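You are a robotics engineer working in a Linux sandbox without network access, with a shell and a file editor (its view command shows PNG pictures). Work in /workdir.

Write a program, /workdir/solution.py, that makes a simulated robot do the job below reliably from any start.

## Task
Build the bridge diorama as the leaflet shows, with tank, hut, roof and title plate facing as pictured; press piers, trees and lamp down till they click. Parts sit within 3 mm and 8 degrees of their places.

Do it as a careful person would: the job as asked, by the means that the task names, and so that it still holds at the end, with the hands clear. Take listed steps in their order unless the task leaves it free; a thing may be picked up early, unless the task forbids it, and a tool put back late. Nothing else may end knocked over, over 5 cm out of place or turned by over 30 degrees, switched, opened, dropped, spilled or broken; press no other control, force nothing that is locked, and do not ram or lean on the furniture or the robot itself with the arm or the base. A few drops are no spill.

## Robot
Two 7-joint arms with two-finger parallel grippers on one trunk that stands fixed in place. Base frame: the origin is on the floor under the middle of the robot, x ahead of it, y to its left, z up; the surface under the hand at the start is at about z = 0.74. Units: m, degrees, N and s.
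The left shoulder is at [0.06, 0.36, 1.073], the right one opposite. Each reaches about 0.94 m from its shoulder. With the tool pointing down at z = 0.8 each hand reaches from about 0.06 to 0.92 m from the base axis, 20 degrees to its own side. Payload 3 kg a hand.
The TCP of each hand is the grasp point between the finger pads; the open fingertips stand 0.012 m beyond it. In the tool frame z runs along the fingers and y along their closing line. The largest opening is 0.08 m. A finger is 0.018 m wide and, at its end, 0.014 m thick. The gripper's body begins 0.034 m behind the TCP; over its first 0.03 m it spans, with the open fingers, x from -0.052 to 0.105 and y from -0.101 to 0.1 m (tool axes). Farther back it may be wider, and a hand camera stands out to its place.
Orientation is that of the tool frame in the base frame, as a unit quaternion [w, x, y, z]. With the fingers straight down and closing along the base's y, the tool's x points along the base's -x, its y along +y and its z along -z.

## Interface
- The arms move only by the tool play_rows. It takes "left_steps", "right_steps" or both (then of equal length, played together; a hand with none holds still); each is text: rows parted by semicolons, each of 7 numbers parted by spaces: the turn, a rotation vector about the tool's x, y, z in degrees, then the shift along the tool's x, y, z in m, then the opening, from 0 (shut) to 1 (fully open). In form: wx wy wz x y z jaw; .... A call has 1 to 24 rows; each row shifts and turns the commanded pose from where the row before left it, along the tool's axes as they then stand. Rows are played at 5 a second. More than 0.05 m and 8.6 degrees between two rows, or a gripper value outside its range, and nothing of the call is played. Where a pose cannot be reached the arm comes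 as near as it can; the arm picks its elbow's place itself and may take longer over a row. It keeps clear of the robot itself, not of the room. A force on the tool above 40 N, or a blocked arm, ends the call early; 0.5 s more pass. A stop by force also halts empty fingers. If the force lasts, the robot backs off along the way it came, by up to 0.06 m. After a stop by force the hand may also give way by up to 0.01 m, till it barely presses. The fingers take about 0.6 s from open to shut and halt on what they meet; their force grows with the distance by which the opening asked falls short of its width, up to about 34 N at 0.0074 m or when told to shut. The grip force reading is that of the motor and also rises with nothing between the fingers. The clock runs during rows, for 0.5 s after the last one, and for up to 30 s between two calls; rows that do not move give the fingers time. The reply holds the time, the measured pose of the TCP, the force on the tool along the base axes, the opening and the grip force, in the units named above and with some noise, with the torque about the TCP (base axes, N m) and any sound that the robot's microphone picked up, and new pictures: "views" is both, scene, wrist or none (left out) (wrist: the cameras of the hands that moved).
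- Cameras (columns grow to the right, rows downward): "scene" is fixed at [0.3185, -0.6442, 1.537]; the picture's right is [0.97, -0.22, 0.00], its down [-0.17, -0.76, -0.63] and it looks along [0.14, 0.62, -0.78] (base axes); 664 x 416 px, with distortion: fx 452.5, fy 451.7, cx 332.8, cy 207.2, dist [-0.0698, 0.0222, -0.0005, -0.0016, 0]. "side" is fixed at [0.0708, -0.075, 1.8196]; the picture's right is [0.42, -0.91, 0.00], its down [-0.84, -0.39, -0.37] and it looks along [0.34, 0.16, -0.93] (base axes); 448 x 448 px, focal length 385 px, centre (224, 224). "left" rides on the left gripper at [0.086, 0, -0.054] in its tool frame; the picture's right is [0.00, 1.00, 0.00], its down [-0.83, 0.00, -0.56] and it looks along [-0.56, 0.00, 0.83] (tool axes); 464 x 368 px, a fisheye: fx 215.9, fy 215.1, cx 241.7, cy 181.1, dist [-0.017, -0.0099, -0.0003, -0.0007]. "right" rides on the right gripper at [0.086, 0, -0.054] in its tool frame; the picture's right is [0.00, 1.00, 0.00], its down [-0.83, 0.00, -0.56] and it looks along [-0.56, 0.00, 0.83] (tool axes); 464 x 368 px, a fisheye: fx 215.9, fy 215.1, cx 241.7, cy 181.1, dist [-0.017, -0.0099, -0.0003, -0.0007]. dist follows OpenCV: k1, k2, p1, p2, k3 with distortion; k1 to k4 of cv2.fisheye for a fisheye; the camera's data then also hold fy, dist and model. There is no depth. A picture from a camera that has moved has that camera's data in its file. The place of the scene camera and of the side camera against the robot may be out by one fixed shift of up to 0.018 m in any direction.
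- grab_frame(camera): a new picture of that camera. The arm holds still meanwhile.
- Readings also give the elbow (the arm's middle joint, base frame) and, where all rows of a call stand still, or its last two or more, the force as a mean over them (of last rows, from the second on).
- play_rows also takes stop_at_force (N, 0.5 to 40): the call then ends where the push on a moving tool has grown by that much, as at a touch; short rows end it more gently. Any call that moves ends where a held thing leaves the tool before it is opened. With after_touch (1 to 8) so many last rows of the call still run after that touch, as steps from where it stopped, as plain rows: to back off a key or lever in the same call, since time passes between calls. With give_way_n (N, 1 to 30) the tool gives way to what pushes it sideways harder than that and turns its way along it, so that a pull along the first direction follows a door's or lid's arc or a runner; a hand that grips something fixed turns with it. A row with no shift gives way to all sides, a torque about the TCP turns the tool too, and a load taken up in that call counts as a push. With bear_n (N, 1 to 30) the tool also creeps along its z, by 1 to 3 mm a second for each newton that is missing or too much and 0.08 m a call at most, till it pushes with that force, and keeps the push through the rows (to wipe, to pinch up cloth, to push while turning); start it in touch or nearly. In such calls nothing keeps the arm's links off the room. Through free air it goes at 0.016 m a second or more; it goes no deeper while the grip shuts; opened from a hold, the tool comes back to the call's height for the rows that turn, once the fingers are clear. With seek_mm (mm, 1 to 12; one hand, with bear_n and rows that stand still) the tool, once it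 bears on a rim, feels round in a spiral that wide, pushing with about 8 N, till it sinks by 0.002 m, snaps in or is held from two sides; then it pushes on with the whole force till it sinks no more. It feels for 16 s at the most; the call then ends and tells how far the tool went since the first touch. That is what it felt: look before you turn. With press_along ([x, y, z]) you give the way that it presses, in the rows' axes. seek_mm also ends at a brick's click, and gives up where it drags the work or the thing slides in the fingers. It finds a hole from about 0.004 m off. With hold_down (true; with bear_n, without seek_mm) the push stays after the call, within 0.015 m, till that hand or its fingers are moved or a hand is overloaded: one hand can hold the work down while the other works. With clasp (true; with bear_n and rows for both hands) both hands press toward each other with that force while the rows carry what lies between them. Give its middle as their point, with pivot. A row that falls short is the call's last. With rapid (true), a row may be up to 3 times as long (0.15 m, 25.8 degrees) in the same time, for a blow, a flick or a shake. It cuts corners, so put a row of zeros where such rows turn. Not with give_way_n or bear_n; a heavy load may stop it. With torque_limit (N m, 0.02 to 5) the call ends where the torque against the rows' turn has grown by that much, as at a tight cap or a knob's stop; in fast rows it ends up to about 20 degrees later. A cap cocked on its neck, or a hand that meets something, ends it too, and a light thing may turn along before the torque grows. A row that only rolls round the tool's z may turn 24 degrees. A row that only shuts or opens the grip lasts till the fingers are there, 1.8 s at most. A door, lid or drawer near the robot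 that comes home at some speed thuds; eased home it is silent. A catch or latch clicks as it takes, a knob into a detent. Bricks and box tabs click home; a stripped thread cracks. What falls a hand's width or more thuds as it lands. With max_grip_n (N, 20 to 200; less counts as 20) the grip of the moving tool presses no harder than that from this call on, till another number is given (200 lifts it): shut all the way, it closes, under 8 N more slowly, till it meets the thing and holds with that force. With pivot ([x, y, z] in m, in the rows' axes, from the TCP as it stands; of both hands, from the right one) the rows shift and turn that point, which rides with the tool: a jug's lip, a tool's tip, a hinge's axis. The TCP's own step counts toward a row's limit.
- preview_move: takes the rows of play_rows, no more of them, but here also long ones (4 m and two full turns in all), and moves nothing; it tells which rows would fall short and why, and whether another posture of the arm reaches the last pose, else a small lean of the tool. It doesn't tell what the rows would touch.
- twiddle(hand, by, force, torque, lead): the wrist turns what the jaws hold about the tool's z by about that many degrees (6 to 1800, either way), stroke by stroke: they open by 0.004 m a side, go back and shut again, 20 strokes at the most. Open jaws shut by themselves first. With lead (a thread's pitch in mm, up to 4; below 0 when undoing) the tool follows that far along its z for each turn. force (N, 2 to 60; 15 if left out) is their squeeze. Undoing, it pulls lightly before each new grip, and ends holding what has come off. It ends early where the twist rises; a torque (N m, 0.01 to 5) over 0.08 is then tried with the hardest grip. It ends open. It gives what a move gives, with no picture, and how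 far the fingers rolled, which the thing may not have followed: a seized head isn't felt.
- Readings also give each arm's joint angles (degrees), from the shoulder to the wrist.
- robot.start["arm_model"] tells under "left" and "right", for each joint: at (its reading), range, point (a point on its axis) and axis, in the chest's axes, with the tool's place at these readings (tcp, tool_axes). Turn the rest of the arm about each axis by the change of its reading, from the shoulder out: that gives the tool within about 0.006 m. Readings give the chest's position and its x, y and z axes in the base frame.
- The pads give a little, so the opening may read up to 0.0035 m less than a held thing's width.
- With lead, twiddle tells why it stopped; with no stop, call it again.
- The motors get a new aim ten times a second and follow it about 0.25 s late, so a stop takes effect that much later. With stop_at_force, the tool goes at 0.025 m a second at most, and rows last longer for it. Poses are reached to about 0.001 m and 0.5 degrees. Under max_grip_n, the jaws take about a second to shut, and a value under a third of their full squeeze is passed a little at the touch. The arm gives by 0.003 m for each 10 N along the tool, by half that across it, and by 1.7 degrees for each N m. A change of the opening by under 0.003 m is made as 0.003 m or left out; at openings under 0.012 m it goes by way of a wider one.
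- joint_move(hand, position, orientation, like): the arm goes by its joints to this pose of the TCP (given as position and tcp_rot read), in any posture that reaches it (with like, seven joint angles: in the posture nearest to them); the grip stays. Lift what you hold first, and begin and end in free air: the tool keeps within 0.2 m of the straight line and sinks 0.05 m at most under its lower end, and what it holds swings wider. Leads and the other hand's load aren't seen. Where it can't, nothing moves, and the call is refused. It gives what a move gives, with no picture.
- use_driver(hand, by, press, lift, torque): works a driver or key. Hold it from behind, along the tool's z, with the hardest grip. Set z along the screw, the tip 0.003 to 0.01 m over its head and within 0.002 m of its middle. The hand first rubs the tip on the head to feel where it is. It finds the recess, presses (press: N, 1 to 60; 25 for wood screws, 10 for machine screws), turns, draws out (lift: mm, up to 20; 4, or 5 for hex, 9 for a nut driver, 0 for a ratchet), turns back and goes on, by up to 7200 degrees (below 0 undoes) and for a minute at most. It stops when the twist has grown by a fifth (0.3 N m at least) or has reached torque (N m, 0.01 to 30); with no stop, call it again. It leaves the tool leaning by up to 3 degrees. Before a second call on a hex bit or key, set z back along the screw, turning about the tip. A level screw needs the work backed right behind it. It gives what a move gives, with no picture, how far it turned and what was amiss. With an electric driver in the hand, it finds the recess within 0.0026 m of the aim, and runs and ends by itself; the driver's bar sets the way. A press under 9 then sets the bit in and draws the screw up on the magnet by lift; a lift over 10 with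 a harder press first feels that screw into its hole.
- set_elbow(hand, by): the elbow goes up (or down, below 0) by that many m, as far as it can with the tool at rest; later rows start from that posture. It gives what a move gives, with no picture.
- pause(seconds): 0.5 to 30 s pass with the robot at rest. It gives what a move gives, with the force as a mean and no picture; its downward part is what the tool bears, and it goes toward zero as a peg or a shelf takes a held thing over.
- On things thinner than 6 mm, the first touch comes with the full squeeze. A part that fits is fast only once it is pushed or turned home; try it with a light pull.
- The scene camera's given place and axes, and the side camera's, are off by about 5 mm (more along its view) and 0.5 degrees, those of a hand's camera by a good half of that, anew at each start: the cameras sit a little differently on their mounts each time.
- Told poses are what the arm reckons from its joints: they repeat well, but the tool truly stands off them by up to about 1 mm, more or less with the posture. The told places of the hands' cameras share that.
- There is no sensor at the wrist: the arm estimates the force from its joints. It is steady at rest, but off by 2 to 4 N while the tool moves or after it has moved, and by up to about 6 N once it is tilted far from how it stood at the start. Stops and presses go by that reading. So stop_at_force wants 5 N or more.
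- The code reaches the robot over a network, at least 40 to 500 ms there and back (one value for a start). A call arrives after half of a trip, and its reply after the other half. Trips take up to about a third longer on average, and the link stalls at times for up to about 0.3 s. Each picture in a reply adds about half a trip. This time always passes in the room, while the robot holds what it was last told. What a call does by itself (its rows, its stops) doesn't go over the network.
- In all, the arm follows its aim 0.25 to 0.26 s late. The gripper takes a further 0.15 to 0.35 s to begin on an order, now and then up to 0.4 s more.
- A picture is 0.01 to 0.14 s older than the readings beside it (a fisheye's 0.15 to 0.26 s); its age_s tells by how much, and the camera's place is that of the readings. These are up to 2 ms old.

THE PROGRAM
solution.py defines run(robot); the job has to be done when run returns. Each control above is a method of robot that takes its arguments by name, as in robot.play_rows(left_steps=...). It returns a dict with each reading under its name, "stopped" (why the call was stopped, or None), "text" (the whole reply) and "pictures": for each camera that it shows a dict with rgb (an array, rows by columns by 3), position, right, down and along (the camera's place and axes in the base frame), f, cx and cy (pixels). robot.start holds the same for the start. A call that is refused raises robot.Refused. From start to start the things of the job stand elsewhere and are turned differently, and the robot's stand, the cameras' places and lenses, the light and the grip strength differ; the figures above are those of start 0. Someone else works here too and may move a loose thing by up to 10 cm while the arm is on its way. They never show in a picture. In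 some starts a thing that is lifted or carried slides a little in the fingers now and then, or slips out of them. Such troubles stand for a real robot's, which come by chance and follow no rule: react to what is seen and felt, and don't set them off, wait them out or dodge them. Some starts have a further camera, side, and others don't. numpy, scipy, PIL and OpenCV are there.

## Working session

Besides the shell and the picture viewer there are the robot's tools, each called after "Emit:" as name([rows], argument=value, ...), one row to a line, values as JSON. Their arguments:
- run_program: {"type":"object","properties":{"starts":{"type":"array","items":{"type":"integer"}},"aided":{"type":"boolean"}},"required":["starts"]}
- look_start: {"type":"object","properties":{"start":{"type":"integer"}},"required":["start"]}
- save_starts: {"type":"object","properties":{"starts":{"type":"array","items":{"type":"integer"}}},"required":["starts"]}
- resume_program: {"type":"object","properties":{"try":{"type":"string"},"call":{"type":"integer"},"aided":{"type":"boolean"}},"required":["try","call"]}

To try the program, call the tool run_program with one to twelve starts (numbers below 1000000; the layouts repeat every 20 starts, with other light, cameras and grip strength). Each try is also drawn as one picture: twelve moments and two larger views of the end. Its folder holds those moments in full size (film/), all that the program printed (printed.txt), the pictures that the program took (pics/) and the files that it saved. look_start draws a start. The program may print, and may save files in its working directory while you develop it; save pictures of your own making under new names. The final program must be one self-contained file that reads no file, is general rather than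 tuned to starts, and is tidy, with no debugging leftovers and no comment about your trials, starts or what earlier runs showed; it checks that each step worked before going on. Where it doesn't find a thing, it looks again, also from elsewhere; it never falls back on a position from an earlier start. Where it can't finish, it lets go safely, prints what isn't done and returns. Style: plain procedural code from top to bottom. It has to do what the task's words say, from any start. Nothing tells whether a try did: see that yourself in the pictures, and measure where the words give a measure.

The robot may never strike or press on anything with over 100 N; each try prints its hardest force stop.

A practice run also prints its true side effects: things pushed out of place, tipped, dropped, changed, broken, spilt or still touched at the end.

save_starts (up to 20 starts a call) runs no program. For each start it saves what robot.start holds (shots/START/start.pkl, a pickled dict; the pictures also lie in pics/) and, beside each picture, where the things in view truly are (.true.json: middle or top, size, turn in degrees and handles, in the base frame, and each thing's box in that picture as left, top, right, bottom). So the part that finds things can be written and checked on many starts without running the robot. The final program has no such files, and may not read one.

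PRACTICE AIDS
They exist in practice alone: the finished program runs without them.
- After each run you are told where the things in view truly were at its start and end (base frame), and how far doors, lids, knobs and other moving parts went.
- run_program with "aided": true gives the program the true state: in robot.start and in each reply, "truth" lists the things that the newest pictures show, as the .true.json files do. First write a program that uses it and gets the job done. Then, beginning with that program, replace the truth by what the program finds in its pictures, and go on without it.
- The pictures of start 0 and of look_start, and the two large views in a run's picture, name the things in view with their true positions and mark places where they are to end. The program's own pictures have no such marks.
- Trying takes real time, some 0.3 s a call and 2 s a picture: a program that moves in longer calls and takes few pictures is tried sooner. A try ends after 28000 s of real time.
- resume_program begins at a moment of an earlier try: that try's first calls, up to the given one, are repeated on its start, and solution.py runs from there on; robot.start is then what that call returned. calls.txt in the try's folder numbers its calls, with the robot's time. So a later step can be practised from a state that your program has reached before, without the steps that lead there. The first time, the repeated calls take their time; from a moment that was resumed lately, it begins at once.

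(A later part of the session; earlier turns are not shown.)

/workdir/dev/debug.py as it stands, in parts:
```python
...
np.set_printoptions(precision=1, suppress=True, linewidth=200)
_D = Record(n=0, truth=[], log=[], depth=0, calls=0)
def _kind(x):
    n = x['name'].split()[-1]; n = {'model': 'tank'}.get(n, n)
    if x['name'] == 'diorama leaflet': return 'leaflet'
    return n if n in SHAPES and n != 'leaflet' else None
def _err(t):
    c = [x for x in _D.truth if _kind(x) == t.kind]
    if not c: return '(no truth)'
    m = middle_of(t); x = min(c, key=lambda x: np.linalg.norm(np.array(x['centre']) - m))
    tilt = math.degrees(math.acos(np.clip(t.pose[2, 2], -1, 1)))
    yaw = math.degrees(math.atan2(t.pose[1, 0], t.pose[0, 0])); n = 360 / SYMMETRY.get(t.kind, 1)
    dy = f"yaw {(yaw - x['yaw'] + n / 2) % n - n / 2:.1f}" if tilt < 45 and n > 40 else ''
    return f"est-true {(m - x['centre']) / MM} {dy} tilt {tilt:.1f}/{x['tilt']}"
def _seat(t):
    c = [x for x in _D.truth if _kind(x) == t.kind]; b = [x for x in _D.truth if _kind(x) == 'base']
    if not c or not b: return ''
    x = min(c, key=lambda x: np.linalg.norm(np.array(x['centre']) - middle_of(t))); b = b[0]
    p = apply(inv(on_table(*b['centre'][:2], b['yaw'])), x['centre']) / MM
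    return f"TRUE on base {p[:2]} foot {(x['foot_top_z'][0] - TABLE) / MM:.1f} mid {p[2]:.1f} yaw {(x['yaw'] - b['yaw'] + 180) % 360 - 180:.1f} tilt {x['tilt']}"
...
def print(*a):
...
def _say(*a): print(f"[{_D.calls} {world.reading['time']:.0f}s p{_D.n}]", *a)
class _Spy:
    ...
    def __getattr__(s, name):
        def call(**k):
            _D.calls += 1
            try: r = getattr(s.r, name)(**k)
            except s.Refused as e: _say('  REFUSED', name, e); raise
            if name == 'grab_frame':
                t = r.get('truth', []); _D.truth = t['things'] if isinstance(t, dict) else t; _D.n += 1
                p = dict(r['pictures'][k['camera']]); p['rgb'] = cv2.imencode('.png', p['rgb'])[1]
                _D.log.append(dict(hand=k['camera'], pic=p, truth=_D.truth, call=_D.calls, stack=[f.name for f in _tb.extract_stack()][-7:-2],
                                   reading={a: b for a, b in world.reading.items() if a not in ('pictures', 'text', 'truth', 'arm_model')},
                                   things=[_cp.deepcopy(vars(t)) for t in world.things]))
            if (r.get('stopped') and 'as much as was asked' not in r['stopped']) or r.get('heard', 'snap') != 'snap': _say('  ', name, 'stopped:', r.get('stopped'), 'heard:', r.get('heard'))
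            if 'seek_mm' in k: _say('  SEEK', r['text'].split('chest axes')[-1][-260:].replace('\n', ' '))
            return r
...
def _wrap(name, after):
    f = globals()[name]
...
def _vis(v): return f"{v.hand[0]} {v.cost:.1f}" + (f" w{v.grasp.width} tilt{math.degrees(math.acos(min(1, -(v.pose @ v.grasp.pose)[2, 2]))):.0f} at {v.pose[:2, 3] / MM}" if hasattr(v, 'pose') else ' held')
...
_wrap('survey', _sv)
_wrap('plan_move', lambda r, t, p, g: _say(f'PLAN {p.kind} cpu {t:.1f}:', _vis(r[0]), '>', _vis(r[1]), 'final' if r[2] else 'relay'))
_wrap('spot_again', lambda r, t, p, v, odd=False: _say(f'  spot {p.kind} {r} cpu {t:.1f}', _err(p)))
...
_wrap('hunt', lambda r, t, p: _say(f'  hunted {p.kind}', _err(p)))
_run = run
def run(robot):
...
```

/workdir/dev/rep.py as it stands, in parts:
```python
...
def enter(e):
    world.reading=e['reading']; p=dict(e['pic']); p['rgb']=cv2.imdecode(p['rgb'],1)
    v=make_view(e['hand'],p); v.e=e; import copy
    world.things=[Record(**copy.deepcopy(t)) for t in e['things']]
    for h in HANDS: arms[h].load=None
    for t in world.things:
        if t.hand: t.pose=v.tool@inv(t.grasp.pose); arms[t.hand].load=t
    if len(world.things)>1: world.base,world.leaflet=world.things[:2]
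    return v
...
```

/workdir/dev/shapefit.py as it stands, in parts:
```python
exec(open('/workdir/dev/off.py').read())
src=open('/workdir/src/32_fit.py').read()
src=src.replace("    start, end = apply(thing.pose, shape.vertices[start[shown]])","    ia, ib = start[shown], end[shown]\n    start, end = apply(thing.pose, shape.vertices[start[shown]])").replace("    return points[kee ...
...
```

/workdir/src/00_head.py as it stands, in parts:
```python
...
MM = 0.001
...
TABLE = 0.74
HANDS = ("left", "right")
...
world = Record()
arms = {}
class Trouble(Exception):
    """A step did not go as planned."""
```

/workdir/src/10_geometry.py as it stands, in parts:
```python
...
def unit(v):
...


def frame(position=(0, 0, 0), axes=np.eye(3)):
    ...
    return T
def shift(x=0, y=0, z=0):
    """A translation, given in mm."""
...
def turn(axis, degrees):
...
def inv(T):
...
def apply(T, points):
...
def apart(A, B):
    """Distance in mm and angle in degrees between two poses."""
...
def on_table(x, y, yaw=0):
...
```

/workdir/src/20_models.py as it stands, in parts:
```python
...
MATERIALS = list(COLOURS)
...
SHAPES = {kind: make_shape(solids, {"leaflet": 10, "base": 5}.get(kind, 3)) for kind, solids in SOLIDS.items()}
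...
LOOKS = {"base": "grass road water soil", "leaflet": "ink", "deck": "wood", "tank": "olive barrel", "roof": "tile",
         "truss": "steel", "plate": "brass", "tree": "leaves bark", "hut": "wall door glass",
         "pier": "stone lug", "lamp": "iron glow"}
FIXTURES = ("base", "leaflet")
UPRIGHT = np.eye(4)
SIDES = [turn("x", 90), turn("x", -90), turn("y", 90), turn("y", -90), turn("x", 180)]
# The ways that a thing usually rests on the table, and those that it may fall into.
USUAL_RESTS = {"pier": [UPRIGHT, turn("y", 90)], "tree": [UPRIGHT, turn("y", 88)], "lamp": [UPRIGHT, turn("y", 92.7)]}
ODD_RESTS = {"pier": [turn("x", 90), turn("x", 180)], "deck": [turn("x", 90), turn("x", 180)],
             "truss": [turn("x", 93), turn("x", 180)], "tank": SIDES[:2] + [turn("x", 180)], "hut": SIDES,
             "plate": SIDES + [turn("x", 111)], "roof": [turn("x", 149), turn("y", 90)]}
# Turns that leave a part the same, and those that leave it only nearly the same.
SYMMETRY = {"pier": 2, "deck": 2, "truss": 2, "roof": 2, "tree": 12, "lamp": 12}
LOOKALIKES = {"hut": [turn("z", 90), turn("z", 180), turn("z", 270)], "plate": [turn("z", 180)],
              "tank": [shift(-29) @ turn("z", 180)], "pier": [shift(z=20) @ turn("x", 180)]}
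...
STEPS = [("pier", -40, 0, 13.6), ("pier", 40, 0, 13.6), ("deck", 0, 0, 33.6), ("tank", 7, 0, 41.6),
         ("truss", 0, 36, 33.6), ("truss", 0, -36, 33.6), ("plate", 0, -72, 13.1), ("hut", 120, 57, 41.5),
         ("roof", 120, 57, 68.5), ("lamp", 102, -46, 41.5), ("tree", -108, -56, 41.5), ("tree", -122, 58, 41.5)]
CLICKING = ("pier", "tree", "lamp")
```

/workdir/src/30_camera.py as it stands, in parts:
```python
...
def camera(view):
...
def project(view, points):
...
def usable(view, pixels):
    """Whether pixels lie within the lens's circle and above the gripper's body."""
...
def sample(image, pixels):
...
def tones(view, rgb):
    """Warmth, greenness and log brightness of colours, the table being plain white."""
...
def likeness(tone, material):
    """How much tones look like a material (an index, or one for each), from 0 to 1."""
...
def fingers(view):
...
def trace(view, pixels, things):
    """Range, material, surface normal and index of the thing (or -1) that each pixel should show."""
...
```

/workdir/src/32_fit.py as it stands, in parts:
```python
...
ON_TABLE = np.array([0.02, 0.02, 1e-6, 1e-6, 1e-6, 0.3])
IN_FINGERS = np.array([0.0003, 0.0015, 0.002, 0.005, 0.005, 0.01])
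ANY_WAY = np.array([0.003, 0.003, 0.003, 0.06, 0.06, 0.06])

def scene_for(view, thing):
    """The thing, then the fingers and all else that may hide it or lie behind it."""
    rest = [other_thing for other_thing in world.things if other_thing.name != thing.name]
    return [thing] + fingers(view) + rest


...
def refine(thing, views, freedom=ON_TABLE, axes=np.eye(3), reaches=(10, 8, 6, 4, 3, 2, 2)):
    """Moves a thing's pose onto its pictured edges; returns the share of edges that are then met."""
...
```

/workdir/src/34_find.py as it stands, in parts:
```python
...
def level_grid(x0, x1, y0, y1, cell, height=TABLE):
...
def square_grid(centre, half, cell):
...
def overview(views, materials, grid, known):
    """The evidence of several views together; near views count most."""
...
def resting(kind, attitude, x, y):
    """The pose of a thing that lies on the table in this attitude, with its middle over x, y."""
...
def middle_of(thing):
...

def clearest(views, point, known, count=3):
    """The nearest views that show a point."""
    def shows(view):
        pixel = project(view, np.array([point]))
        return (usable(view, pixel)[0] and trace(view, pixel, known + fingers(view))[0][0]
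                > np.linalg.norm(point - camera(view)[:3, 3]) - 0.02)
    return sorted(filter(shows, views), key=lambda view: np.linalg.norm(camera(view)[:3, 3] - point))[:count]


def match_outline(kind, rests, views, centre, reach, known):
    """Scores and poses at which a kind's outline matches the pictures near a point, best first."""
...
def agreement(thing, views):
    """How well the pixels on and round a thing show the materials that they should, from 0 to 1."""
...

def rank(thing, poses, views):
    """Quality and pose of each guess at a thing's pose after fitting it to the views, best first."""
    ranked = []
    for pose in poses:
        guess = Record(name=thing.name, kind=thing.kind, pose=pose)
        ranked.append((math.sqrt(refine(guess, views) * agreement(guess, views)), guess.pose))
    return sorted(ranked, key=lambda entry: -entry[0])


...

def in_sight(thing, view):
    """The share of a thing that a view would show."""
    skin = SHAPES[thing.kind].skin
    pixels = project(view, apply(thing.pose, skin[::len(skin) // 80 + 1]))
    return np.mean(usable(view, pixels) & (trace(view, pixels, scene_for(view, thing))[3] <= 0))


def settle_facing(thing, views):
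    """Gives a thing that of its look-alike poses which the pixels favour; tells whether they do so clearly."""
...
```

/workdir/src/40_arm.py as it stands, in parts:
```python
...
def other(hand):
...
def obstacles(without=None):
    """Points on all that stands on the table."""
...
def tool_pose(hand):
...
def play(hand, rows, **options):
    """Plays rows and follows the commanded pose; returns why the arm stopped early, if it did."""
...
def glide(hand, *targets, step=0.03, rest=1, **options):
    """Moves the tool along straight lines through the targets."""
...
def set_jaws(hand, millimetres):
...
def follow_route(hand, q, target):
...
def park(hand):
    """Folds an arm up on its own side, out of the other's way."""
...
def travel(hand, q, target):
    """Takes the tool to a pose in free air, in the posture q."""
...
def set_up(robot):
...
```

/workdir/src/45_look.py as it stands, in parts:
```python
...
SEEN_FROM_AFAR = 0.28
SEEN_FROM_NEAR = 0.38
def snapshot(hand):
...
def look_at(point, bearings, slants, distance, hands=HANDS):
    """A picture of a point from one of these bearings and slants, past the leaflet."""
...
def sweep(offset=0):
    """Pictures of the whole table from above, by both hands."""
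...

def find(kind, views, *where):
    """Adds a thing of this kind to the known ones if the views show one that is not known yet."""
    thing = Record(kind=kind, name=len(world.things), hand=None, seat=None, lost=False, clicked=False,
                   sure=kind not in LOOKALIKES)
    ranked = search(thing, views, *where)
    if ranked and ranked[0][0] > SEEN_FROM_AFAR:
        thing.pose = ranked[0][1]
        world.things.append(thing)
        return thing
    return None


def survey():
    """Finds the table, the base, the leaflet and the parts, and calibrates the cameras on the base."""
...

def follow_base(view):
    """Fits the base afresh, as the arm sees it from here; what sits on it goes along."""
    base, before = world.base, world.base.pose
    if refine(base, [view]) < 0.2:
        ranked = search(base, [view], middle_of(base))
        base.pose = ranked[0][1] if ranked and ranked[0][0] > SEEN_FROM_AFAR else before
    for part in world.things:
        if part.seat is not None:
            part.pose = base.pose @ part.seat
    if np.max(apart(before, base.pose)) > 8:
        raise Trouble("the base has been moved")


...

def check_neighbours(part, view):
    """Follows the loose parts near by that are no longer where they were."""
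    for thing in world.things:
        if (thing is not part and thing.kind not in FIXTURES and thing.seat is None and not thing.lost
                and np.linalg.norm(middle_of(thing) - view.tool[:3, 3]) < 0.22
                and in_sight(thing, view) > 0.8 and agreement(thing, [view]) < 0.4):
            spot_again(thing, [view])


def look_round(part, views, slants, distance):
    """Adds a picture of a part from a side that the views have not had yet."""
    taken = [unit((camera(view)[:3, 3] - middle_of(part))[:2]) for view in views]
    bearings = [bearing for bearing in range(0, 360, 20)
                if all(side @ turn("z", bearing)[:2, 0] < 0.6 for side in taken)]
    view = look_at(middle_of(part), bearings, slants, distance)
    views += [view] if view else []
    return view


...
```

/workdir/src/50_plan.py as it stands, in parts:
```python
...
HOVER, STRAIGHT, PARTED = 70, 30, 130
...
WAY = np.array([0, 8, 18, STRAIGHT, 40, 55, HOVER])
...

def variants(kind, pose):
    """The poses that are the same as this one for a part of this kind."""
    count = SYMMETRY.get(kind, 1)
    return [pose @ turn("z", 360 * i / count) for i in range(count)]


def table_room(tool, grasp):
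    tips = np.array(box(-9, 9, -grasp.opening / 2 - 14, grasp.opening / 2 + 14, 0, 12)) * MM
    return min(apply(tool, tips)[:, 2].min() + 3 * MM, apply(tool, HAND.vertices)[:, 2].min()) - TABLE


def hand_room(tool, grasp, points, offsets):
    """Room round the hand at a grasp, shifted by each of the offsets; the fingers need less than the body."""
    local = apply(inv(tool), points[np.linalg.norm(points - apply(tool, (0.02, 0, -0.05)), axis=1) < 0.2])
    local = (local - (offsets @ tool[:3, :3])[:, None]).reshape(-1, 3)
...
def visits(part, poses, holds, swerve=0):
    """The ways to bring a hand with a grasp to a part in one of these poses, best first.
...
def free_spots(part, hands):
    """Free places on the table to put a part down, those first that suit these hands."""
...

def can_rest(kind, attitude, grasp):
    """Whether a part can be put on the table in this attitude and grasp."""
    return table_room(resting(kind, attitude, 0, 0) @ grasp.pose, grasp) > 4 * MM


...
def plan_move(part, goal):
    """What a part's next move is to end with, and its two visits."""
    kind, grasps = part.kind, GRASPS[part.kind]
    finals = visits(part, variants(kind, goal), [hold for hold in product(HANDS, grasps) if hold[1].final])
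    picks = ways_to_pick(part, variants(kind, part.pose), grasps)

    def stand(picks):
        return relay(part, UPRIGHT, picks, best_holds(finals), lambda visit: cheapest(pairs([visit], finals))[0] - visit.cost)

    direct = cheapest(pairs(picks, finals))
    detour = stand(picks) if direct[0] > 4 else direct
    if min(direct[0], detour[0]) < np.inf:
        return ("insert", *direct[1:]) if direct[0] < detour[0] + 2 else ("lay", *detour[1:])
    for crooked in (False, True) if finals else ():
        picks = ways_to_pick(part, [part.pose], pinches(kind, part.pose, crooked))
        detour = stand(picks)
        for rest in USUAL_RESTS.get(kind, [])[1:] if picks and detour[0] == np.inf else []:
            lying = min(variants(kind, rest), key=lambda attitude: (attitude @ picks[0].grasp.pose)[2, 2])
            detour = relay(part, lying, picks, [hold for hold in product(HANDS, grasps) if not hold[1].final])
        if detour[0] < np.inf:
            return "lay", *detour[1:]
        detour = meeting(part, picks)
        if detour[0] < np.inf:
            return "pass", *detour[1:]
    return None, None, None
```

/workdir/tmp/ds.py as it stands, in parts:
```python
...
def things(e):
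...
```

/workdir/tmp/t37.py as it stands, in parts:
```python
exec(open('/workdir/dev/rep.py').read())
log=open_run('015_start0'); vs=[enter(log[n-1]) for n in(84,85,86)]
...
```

```bash
cd /workdir && python3 - <<'EOF'
def sub(path, old, new, count=1):
    s=open(path).read(); assert s.count(old)>=1, (path, old[:60]); open(path,'w').write(s.replace(old,new,count))
p='src/50_plan.py'
sub(p,'''[hold for hold in product(HANDS, grasps) if not hold[1].final])''','''[hold for hold in product(HANDS, grasps) if can_rest(kind, UPRIGHT, hold[1])])''')
EOF
cat > src/60_handle.py <<'EOF'

# ---------------------------------------------------------------- handling

NEAR = 14
MOST_PUSH = 35
# A part that stops higher than this (mm) over its seat stands on a rim.
ENTERED = {"pier": 3.2, "tree": 4, "lamp": 4, "tank": 1.6}
# Where to try a part next (mm), along the camera's line of sight and across it.
TAPS = sorted(product(np.arange(-3, 4) * 0.9, np.arange(-2, 3) * 0.8), key=lambda tap: math.hypot(tap[0], 1.3 * tap[1]))[:23]


def gap(hand):
    return world.reading[hand + "_finger_gap"] / MM


def push(hand):
    return world.reading[hand + "_contact_force"][2]


def nearest_variant(kind, pose, like):
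    return min(variants(kind, pose), key=lambda variant: apart(variant, like)[1])


def check_grip(part):
    if gap(part.hand) < 1:
        raise Trouble(f"the {part.kind} is not in the fingers")


def distrust_grasp(part):
    """Makes a held part go by way of the table, where it is taken afresh."""
    part.grasp = Record(**{**vars(part.grasp), "final": False})


def let_go(part):
    hand = part.hand
    part.pose = tool_pose(hand) @ inv(part.held)
    part.hand = arms[hand].load = None
    set_jaws(hand, part.grasp.opening)


def close_on(part, hand, grasp, tool):
    """Takes the open fingers the last way to a part and shuts them on it."""
    glide(hand, tool @ shift(z=-STRAIGHT), rest=0)
    if glide(hand, tool, stop_at_force=12) and apart(tool_pose(hand), tool)[0] > 2:
        raise Trouble(f"the fingers met something beside the {part.kind}")
    set_jaws(hand, 0)
    if not max(1, 0.6 * grasp.width - 5) < gap(hand) < grasp.width + 4:
        set_jaws(hand, grasp.opening)
        raise Trouble(f"the fingers did not close on the {part.kind}")


def take_up(part, hand, grasp):
    part.hand, part.grasp, part.held, part.seat, arms[hand].load = hand, grasp, grasp.pose, None, part


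def pick(part, visit):
    """Finds a part afresh from above it and lifts it; False if it lies too differently for this visit."""
    hand, grasp = visit.hand, visit.grasp
    travel(hand, *visit.behind)
    set_jaws(hand, grasp.opening)
    views = [snapshot(hand)]
    check_neighbours(part, views[0])
    if not spot_again(part, views):
        part.lost = True
        raise Trouble(f"the {part.kind} is not where it was")
    make_sure(part, views)
    pose = nearest_variant(part.kind, part.pose, visit.pose)
    tool = pose @ grasp.pose
    way_in = -np.outer(WAY[WAY <= STRAIGHT], tool[:3, 2]) * MM
    if len(views) > 1 or max(apart(pose, visit.pose)) > 8 or hand_room(tool, grasp, obstacles(part), way_in) < 0:
        return False
    close_on(part, hand, grasp, tool)
    take_up(part, hand, grasp)
    if glide(hand, shift(z=STRAIGHT) @ tool, pose @ inv(visit.pose) @ visit.above[1]):
        raise Trouble(f"the {part.kind} is caught")
    check_grip(part)
    return True


def look_at_load(part):
    """A picture by which the held part's place in the fingers is measured."""
    part.held = part.grasp.pose
    view = snapshot(part.hand)
    check_grip(part)
    level = unit(np.cross(view.tool[:3, 1], (0, 0, 1)))
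    refine(part, [view], IN_FINGERS, np.array([level, np.cross((0, 0, 1), level), (0, 0, 1)]).T)
    part.held = inv(part.pose) @ view.tool
    return view


def withdraw(part):
    """Lets a part go and takes the hand away along its fingers."""
    hand = part.hand
    let_go(part)
    glide(hand, arms[hand].aim @ shift(z=-STRAIGHT), arms[hand].aim @ shift(z=-HOVER))


def lay(part, visit):
    """Puts the held part down on the table."""
    hand = visit.hand
    travel(hand, *visit.above)
    check_neighbours(part, look_at_load(part))
    if not visits(part, [visit.pose], [(hand, visit.grasp)]) or room_round(part, visit.pose) < 3 * MM:
        raise Trouble(f"the place for the {part.kind} is no longer free")
    tool = visit.pose @ part.held
    glide(hand, shift(z=STRAIGHT) @ tool, rest=0)
    if glide(hand, shift(z=4) @ tool, rest=0, stop_at_force=10) and apart(tool_pose(hand), tool)[0] > 12:
        world.clutter = np.r_[world.clutter, apply(visit.pose, SHAPES[part.kind].skin)]
        raise Trouble(f"something is in the {part.kind}'s way")
    glide(hand, shift(z=-1.5) @ tool, step=0.002, stop_at_force=8)
    withdraw(part)
    part.pose = visit.pose


def hand_over(part, visit):
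    """Passes the held part to the other hand."""
    giver, taker, opening = visit.hand, visit.taker, part.grasp.opening
    travel(giver, *visit.above)
    look_at_load(part)
    arms[taker.hand].parked = False
    set_jaws(taker.hand, taker.grasp.opening)
    follow_route(taker.hand, *taker.behind)
    check_grip(part)
    close_on(part, taker.hand, taker.grasp, part.pose @ taker.grasp.pose)
    arms[giver].load = None
    take_up(part, taker.hand, taker.grasp)
    set_jaws(giver, opening)
    glide(giver, arms[giver].aim @ shift(z=-STRAIGHT), arms[giver].aim @ shift(z=-PARTED))
    check_grip(part)


def line_up(part, seat, tap=(0, 0)):
    """Holds a part just over its seat, as one picture shows the two."""
    view = look_at_load(part)
    follow_base([view])
    across = unit(view.tool[:3, 1] * (1, 1, 0))
    aside = frame((tap[0] * np.cross(across, (0, 0, 1)) + tap[1] * across + (0, 0, NEAR)) * MM)
    tool = aside @ world.base.pose @ seat @ part.held
    if glide(part.hand, tool @ inv(view.tool) @ arms[part.hand].aim, stop_at_force=10):
        raise Trouble(f"something is in the {part.kind}'s way")


def height_over(part, seat):
    return (inv(world.base.pose @ seat) @ tool_pose(part.hand) @ inv(part.held))[2, 3] / MM


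def press(hand, unloaded):
    """Presses down harder and harder until there is a click; tells whether there was."""
    for _ in range(9):
        if "snap" in world.heard or push(hand) - unloaded > MOST_PUSH - 2:
            break
        glide(hand, shift(z=-min(2.5, (MOST_PUSH - push(hand) + unloaded) / 2.6)) @ arms[hand].aim, rest=2)
    return "snap" in world.heard


def press_on_top(part, hand):
    """Presses a seated part down with the shut fingertips; tells whether it clicks."""
    top = apply(part.pose, (0, 0, 20 * MM if part.kind == "pier" else SHAPES[part.kind].vertices[:, 2].max()))
    tool = frame(top, arms[hand].aim[:3, :3]) @ shift(z=-12)
    set_jaws(hand, 0)
    glide(hand, shift(z=NEAR) @ tool)
    unloaded = push(hand)
    glide(hand, shift(z=-3) @ tool, step=0.002, stop_at_force=8)
    clicked = press(hand, unloaded)
    glide(hand, shift(z=HOVER - 20) @ tool)
    return clicked


def insert(part, seat, visit):
    """Lowers the held part into its seat, feeling for it by light taps, and presses it home if it clicks."""
    hand = visit.hand
    travel(hand, *visit.above)
    seat = nearest_variant(part.kind, seat, inv(world.base.pose) @ visit.pose)
    line_up(part, seat)
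    for tap in TAPS:
        line_up(part, seat, tap)
        world.heard, unloaded, over = "", push(hand), arms[hand].aim
        glide(hand, shift(z=-NEAR - 3) @ over, step=0.002, stop_at_force=8)
        if height_over(part, seat) < ENTERED.get(part.kind, 1.8) or "snap" in world.heard:
            break
        glide(hand, over)
    else:
        distrust_grasp(part)
        raise Trouble(f"the {part.kind} does not go into its place")
    part.clicked = part.kind in CLICKING and press(hand, unloaded)
    if push(hand) - unloaded > 6:
        glide(hand, shift(z=(push(hand) - unloaded - 4) / 2.6) @ arms[hand].aim)
    withdraw(part)
    part.seat, part.pose = seat, world.base.pose @ seat


def recover():
    """Brings the working hand up into free air, and notes a part that it has lost."""
    for hand in sorted(HANDS, key=lambda hand: bool(arms[hand].load)):
        arm, part = arms[hand], arms[hand].load
        if part:
            arm.load = None
            play(hand, [np.zeros(6)] * 3)
            arm.load = part
            if gap(hand) < 1:
                let_go(part)
                part.lost = True
        if not arm.parked and not arm.load and not arms[other(hand)].parked:
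            glide(hand, arm.aim @ shift(z=-HOVER))
        if not arm.parked and arm.aim[2, 3] < TABLE + 0.11:
            back = shift(z=STRAIGHT) @ arm.aim if arm.load else arm.aim @ shift(z=-STRAIGHT)
            glide(hand, back, shift(z=HOVER - STRAIGHT) @ back)
EOF
cat > src/70_job.py <<'EOF'

# ---------------------------------------------------------------- the job

def next_move(kind, seat):
    """The part to work on for a seat and its next move; a part that has not been seen yet is looked for again."""
    goal = world.base.pose @ seat
    loose = [thing for thing in world.things if thing.kind == kind and thing.seat is None]
    loose = loose or [thing for thing in [find(kind, sweep())] if thing]
    for part in sorted(loose, key=lambda thing: (not thing.hand, not thing.lost, -thing.handled,
                                                 math.dist(middle_of(thing), goal[:3, 3]))):
        if part.lost:
            hunt(part)
        move = plan_move(part, goal)
        if move[0]:
            return part, *move
        if part.hand:
            break
    return None, None, None, None


def fill_seat(kind, seat):
    """Moves a part, in as many moves as it takes, until it sits at a seat; returns it if it does."""
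    for _ in range(16):
        try:
            part, ending, pick_up, put = next_move(kind, seat)
            if not part:
                print(f"No hand can bring a {kind} to its place.")
                break
            part.handled = True
            if not part.hand and not pick(part, pick_up):
                continue
            if ending == "pass":
                hand_over(part, put)
            elif ending == "lay":
                lay(part, put)
            else:
                insert(part, seat, put)
                if kind in CLICKING and not part.clicked:
                    part.clicked = press_on_top(part, put.hand)
                if part.clicked or is_seated(part, put.hand):
                    return part
                raise Trouble(f"the {kind} does not sit right")
        except Trouble as trouble:
            print(f"Trying again: {trouble}.")
            recover()
    return None


def build(fitted):
    """Goes through the leaflet's steps, looks the work over and does again what is amiss."""
    for _ in range(3):
        for number, (kind, *place) in enumerate(STEPS):
            fitted[number] = fitted[number] or fill_seat(kind, shift(*place))
            if not fitted[number]:
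                return
        views = look_over()
        for number, part in enumerate(fitted):
            if not part.clicked and not sits_right(part, views):
                fitted[number] = None
        if all(fitted):
            return


def clear_hands():
    """Puts down what a hand still holds and folds both arms away."""
    for hand in HANDS:
        part = arms[hand].load
        if part:
            attitude = min((variant for rest in USUAL_RESTS.get(part.kind, []) + SIDES + [UPRIGHT]
                            for variant in variants(part.kind, rest)), key=lambda rest: (rest @ part.grasp.pose)[2, 2])
            for spot in free_spots(part, [hand]):
                lays = [resting(part.kind, turn("z", yaw) @ attitude, *spot[:2]) for yaw in range(0, 360, 30)]
                puts = visits(part, lays, [(hand, part.grasp)])
                if puts:
                    lay(part, puts[0])
                    break
    for hand in HANDS:
        park(hand)


def run(robot):
    set_up(robot)
    fitted = [None] * len(STEPS)
    for stage in (lambda: (survey(), build(fitted)), clear_hands):
        try:
            stage()
        except Trouble as trouble:
            print(f"Stopped: {trouble}.")
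    undone = [kind for part, (kind, *_) in zip(fitted, STEPS) if not part]
    undone += [f"the click of a {part.kind}" for part in fitted if part and part.kind in CLICKING and not part.clicked]
    print("Not done: " + ", ".join(undone) if undone else "The diorama is built.")
EOF
python3 - <<'EOF'
def sub(path, old, new, count=1):
    s=open(path).read(); assert s.count(old)>=1, (path, old[:60]); open(path,'w').write(s.replace(old,new,count))
p='/workdir/src/50_plan.py'
sub(p,'''def can_rest(''','''def room_round(part, pose):
    """How far a part in this pose would be from all else on the table."""
    return cKDTree(obstacles(part)).query(apply(pose, SHAPES[part.kind].skin))[0].min()


def can_rest(''')
f='/workdir/src/34_find.py'
s=open(f).read()
i=s.index('def rank('); j=s.index('def in_sight')
s=s[:i]+'''def rank(thing, poses, views, freedom=ON_TABLE):
    """Quality and pose of each guess at a thing's pose after fitting it to the views, best first."""
    ranked = []
    for pose in poses:
        guess = Record(name=thing.name, kind=thing.kind, pose=pose)
        ranked.append((math.sqrt(refine(guess, views, freedom) * agreement(guess, views)), guess.pose))
    return sorted(ranked, key=lambda entry: -entry[0])


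def others(thing):
    return [other_thing for other_thing in world.things if other_thing.name != thing.name and not other_thing.lost]


def likely_places(thing, views, around=None, reach=0.15):
    """The middles of patches in a thing's colours that no other known thing accounts for, best first."""
    kind, known = thing.kind, others(thing)
    size, cell = min(SHAPES[kind].radius, 0.1), 3 * MM
    grid = level_grid(world.front, world.back, world.right, world.left, cell, TABLE + min(size / 3, 0.03))
    like = overview(views, ["paper"] if kind == "leaflet" else LOOKS[kind].split(), grid, known)[0]
    bare, seen = overview(views, ["table"], grid, known)
    crowd = cv2.GaussianBlur(seen * (1 - bare), (0, 0), size / cell) * (kind not in FIXTURES)
    blobs, places = cv2.GaussianBlur(like, (0, 0), size / cell / 3) / (crowd + 0.05), []
    if around is not None:
        blobs[np.linalg.norm((grid - around)[..., :2], axis=2) > reach] = 0
    while len(places) < 8 and blobs.max() > 0.4:
        places.append(grid[np.unravel_index(blobs.argmax(), blobs.shape)])
        blobs[np.linalg.norm(grid - places[-1], axis=2) < size] = 0
    return places


def search(thing, views, *where):
    """The ranked guesses at the pose of a thing that rests on the table in one of its usual ways."""
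    kind, known, matches = thing.kind, others(thing), []
    for centre in likely_places(thing, views, *where):
        near = clearest(views, centre, known)
        if near:
            leeway = 0.15 if kind == "leaflet" else 0.7 * min(SHAPES[kind].radius, 0.1)
            for _ in range(1 + (kind in FIXTURES)):
                found = match_outline(kind, USUAL_RESTS.get(kind, [UPRIGHT]), near, centre, leeway, known)
                centre = np.r_[middle_of(Record(kind=kind, pose=found[0][1]))[:2], centre[2]]
                leeway = 0.03
            matches.append((found, near))
    best = max([found[0][0] for found, _ in matches], default=0)
    ranked = [entry for found, near in matches for entry in
              rank(thing, [pose for score, pose in found if score > max(0.7 * best, 0.2)], near)]
    return sorted(ranked, key=lambda entry: -entry[0])


def occupancy(thing, views, voxels):
    """How much the views speak for (1) or against (-1) a thing filling each voxel."""
    total, count = 0, 0
    for view in views:
        pixels = np.mgrid[:view.rgb.shape[1]:1.5, :view.rgb.shape[0]:1.5].T
        reach, material = (found.reshape(pixels.shape[:2]) for found in
                           trace(view, pixels.reshape(-1, 2), others(thing) + fingers(view))[:2])
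        tone = tones(view, sample(view.rgb, pixels))
        like = np.max([likeness(tone, MATERIALS.index(name)) for name in LOOKS[thing.kind].split()], axis=0)
        expected = np.max([likeness(tone, np.roll(material, step, (0, 1))) for step in product((-1, 0, 1), repeat=2)], 0)
        at = project(view, voxels.reshape(len(voxels), -1, 3))
        seen = usable(view, at) & (np.linalg.norm(voxels - camera(view)[:3, 3], axis=3).reshape(at.shape[:2])
                                   < sample(reach.astype(np.float32), at / 1.5) + 2 * MM)
        total, count = total + seen * sample((like - expected).astype(np.float32), at / 1.5), count + seen
    return np.where(count > 0, total / (count + 1), -0.3).reshape(voxels.shape[:3])


def search_fallen(thing, views, around):
    """The ranked guesses at the pose of a thing that may lie in any way, on the table or on other things."""
    shape, cell, rng = SHAPES[thing.kind], 3 * MM, np.random.default_rng(0)
    voxels = square_grid(np.r_[around[:2], TABLE], 0.17, cell)[:, :, None] + np.outer(np.arange(-2, 36), (0, 0, cell))
    field = occupancy(thing, views, voxels)
    chance = ndimage.gaussian_filter(np.maximum(field - 0.2, 0), shape.radius / cell / 4).ravel() ** 3 + 1e-30
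    places = voxels.reshape(-1, 3)[rng.choice(len(chance), 1200, p=chance / chance.sum())]
    turns, skin = Rotation.random(1200, rng).as_matrix(), shape.skin[::len(shape.skin) // 120 + 1] - shape.middle

    def fill(places, turns):
        points = (skin @ turns.swapaxes(1, 2) + places[:, None] - voxels[0, 0, 0]) / cell
        return ndimage.map_coordinates(field, np.moveaxis(points, 2, 0), order=1, cval=-0.5).mean(1)

    scores = fill(places, turns)
    for spread in np.geomspace(0.4, 0.03, 120):
        moved = places + rng.normal(0, spread * 0.015, places.shape)
        turned = Rotation.from_rotvec(rng.normal(0, spread * rng.random((len(places), 1)), places.shape)).as_matrix() @ turns
        tried = fill(moved, turned)
        better = tried > scores
        places[better], turns[better], scores[better] = moved[better], turned[better], tried[better]
    poses = []
    for i in np.argsort(-scores)[:400]:
        pose = frame(places[i], turns[i]) @ frame(-shape.middle)
        if len(poses) < 24 and scores[i] > 0.6 * scores.max() and all(mismatch(thing.kind, pose, kept) > 25 for kept in poses):
            poses.append(pose)
    return rank(thing, poses, views, FALLEN)


'''+s[j:]
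s=s.replace('''def clearest(''','''def variants(kind, pose):
    """The poses that are the same as this one for a part of this kind."""
    count = SYMMETRY.get(kind, 1)
    return [pose @ turn("z", 360 * i / count) for i in range(count)]


def mismatch(kind, pose, like):
    """By how many mm or degrees two poses of a part differ."""
    spin = 180 / SYMMETRY[kind] if SYMMETRY.get(kind, 1) > 2 else 0
    distance, angle = min((apart(variant, like) for variant in variants(kind, pose)), key=lambda found: found[1])
    return max(distance, math.degrees(math.acos(min(1, pose[:3, 2] @ like[:3, 2]))) if spin else angle)


def clearest(''')
open(f,'w').write(s)
sub(p,'''def variants(kind, pose):
    """The poses that are the same as this one for a part of this kind."""
    count = SYMMETRY.get(kind, 1)
    return [pose @ turn("z", 360 * i / count) for i in range(count)]


''','')
sub('/workdir/src/32_fit.py','''    rest = [other_thing for other_thing in world.things if other_thing.name != thing.name]
    return [thing] + fingers(view) + rest''','''    return [thing] + fingers(view) + others(thing)''')
sub('/workdir/src/32_fit.py','''

def scene_for''','''FALLEN = np.array([0.005, 0.005, 0.005, 0.2, 0.2, 0.2])


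def scene_for''')
s=open('/workdir/src/20_models.py').read()
i=s.index('ODD_RESTS = '); j=s.index('# Turns that leave')
s=s[:i]+s[j:]
s=s.replace('# The ways that a thing usually rests on the table, and those that it may fall into.','# The ways that a thing usually rests on the table.')
open('/workdir/src/20_models.py','w').write(s)

l='/workdir/src/45_look.py'
s=open(l).read()
i=s.index('def follow_base'); j=s.index('def check_neighbours')
s=s[:i]+'''def follow_base(views):
    """Fits the base afresh, as the arm sees it from here; what sits on it goes along."""
    base, before = world.base, world.base.pose
    if refine(base, views) < 0.2:
        ranked = search(base, views, middle_of(base))
        base.pose = ranked[0][1] if ranked and ranked[0][0] > SEEN_FROM_AFAR else before
    for part in world.things:
        if part.seat is not None:
            part.pose = base.pose @ part.seat
    if np.max(apart(before, base.pose)) > 8:
        raise Trouble("the base has been moved")


def spot_again(part, views):
    """Finds a part at its last place or on the table near by; tells whether the views show it."""
    found = rank(part, [part.pose], views) + search(part, views, middle_of(part), 0.16)[:3]
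    quality, pose = max(found, key=lambda entry: entry[0] - 0.05 * (mismatch(part.kind, entry[1], part.pose) > 10))
    if quality > SEEN_FROM_NEAR:
        part.sure = part.kind not in LOOKALIKES or (part.sure and mismatch(part.kind, pose, part.pose) < 10)
        part.pose = pose
    return quality > SEEN_FROM_NEAR


'''+s[j:]
i=s.index('def look_round')
s=s[:i]+'''def look_round(point, views, slants, distance):
    """Adds a picture of a point from a side that the views have not had yet."""
    taken = [unit((camera(view)[:3, 3] - point)[:2]) for view in views]
    bearings = [bearing for bearing in range(0, 360, 20)
                if all(side @ turn("z", bearing)[:2, 0] < 0.5 for side in taken)]
    view = look_at(point, bearings, slants, distance)
    views += [view] if view else []
    return view


def all_round(point, views, count, distance):
    """The views, filled up to a number with pictures of a point from other sides."""
    while len(views) < count and look_round(point, views, (30, 42), distance):
        pass
    return views


def make_sure(part, views):
    """Looks at a part from more sides until it is clear which way it faces."""
    while not part.sure and not settle_facing(part, views) and len(views) < 4:
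        if not look_round(middle_of(part), views, (50, 60), 0.16):
            break
    part.sure = True


def examine(part, point):
    """Looks at a place from several sides; tells whether the part lies there, in whatever way."""
    views = all_round(np.r_[point[:2], TABLE + 0.01], [], 4, 0.24)
    found = search(part, views, point, 0.2)[:1] if views else []
    found = [(quality + 0.05, pose) for quality, pose in found] + (search_fallen(part, views, point) if len(views) > 1 else [])
    quality, pose = max(found, key=lambda entry: entry[0], default=(0, None))
    if quality > SEEN_FROM_NEAR:
        part.pose, part.lost, part.sure = pose, False, part.kind not in LOOKALIKES
        make_sure(part, views[:3])
    return quality > SEEN_FROM_NEAR


def hunt(part):
    """Looks for a part that is not where it was: there, on the base, then over the whole table."""
    if not (examine(part, middle_of(part)) or examine(part, middle_of(world.base))
            or any(examine(part, place) for place in likely_places(part, sweep())[:4])):
        raise Trouble(f"a {part.kind} is not to be seen")


def look_over():
    """Pictures of the diorama from all sides."""
    views = all_round(middle_of(world.base), [], 4, 0.24)
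    follow_base(views)
    return views


def sits_right(part, views):
    """Measures whether a part is at its seat; if not, it counts as loose or lost."""
    seated = part.pose
    met = refine(part, views, ANY_WAY)
    settle_facing(part, views)
    distance, angle = apart(seated, part.pose)
    if met > 0.15 and distance < 2.2 and angle < 5:
        part.pose = seated
    else:
        part.seat, part.lost = None, met < 0.3
    return part.seat is not None


def is_seated(part, hand):
    """Checks a part that a hand has just left: by one picture, and in doubt from more sides."""
    views = [snapshot(hand)]
    follow_base(views)
    guess = Record(**vars(part))
    if refine(guess, views) > 0.3 and mismatch(part.kind, guess.pose, part.pose) < 1.3:
        return True
    follow_base(all_round(middle_of(part), views, 3, 0.18))
    return sits_right(part, views)
'''
s=s.replace("lost=False, clicked=False,\n","lost=False, clicked=False, handled=False,\n")
s=s.replace("def find(kind, views, *where):","def find(kind, views, *where):")
open(l,'w').write(s)

d='/workdir/dev/debug.py'
s=open(d).read()
i=s.index("_wrap('plan_move'"); j=s.index('_run = run')
s=s[:i]+'''_wrap('plan_move', lambda r, t, p, g: _say(f'PLAN {p.kind} cpu {t:.1f}:', r[0], *([_vis(r[1]), f'gcost {r[1].grasp.cost:.1f}', '>', _vis(r[2]) if r[0] != 'pass' else ''] if r[0] else [])))
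_wrap('spot_again', lambda r, t, p, v: _say(f'  spot {p.kind} {r} cpu {t:.1f}', _err(p)))
_wrap('settle_facing', lambda r, t, p, v: _say(f'  facing {r}', _err(p)) if p.kind in LOOKALIKES else None)
_wrap('pick', lambda r, t, p, v: _say(f'  pick {r} gap {gap(v.hand):.1f}'))
_wrap('look_at_load', lambda v, t, p: _say(f'  load gap {v.gap:.1f} slid {(p.pose[:3, 3] - (v.tool @ inv(p.grasp.pose))[:3, 3]) / MM}', _err(p)))
_wrap('follow_base', lambda r, t, v: _say('    base', _err(world.base)))
def _tap(r, t, p, s):
    c = [x for x in _D.now if _kind(x) == p.kind]; b = [x for x in _D.now if _kind(x) == 'base']; o = ''
    if c and b:
        x = min(c, key=lambda x: np.linalg.norm(np.array(x['centre']) - apply(world.base.pose @ s, SHAPES[p.kind].middle))); b = b[0]
        B = on_table(*b['centre'][:2], b['yaw']); e = (apply(inv(B), x['centre']) - apply(s, SHAPES[p.kind].middle)) / MM
        ty = unit(tool_pose(p.hand)[:3, 1] * (1, 1, 0)); w = B[:3, :3] @ e
        o = f"TRUE off base-axes {e} tap-axes [{w @ np.cross(ty, (0, 0, 1)):.1f} {w @ ty:.1f}] yaw {(x['yaw'] - b['yaw'] + 45) % 90 - 45:.1f} tilt {x['tilt']}"
    _say(f'    TAP {p.kind} height {r:.1f} F', np.array(world.reading[p.hand + '_contact_force']), o)
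_wrap('height_over', _tap)
_wrap('press', lambda r, t, h, u: _say(f'    press {r} F {push(h) - u:.1f} (unloaded {u})'))
_wrap('sits_right', lambda r, t, p, v: _say(f'  SITS {p.kind} {r}', _err(p), _seat(p)))
_wrap('is_seated', lambda r, t, p, h: _say(f'  SEATED {p.kind} {r}', _seat(p)))
_wrap('examine', lambda r, t, p, at: _say(f'  examined {p.kind} {r} cpu {t:.0f} at {at[:2] / MM}', _err(p)))
_wrap('hand_over', lambda r, t, p, v: _say(f'  handed over, gap {gap(p.hand):.1f}'))
'''+s[j:]
s=s.replace("_D = Record(n=0, truth=[],","_D = Record(n=0, truth=[], now=[],")
s=s.replace("            if name == 'grab_frame':","            t = r.get('truth', []); _D.now = t['things'] if isinstance(t, dict) else t\n            if name == 'grab_frame':")
open(d,'w').write(s)
s=open('/workdir/dev/rep.py').read().replace("inv(t.grasp.pose)","inv(getattr(t,'held',t.grasp.pose))"); open('/workdir/dev/rep.py','w').write(s)
EOF
cd /workdir && ./mk.sh
```

```text
(no output)
```

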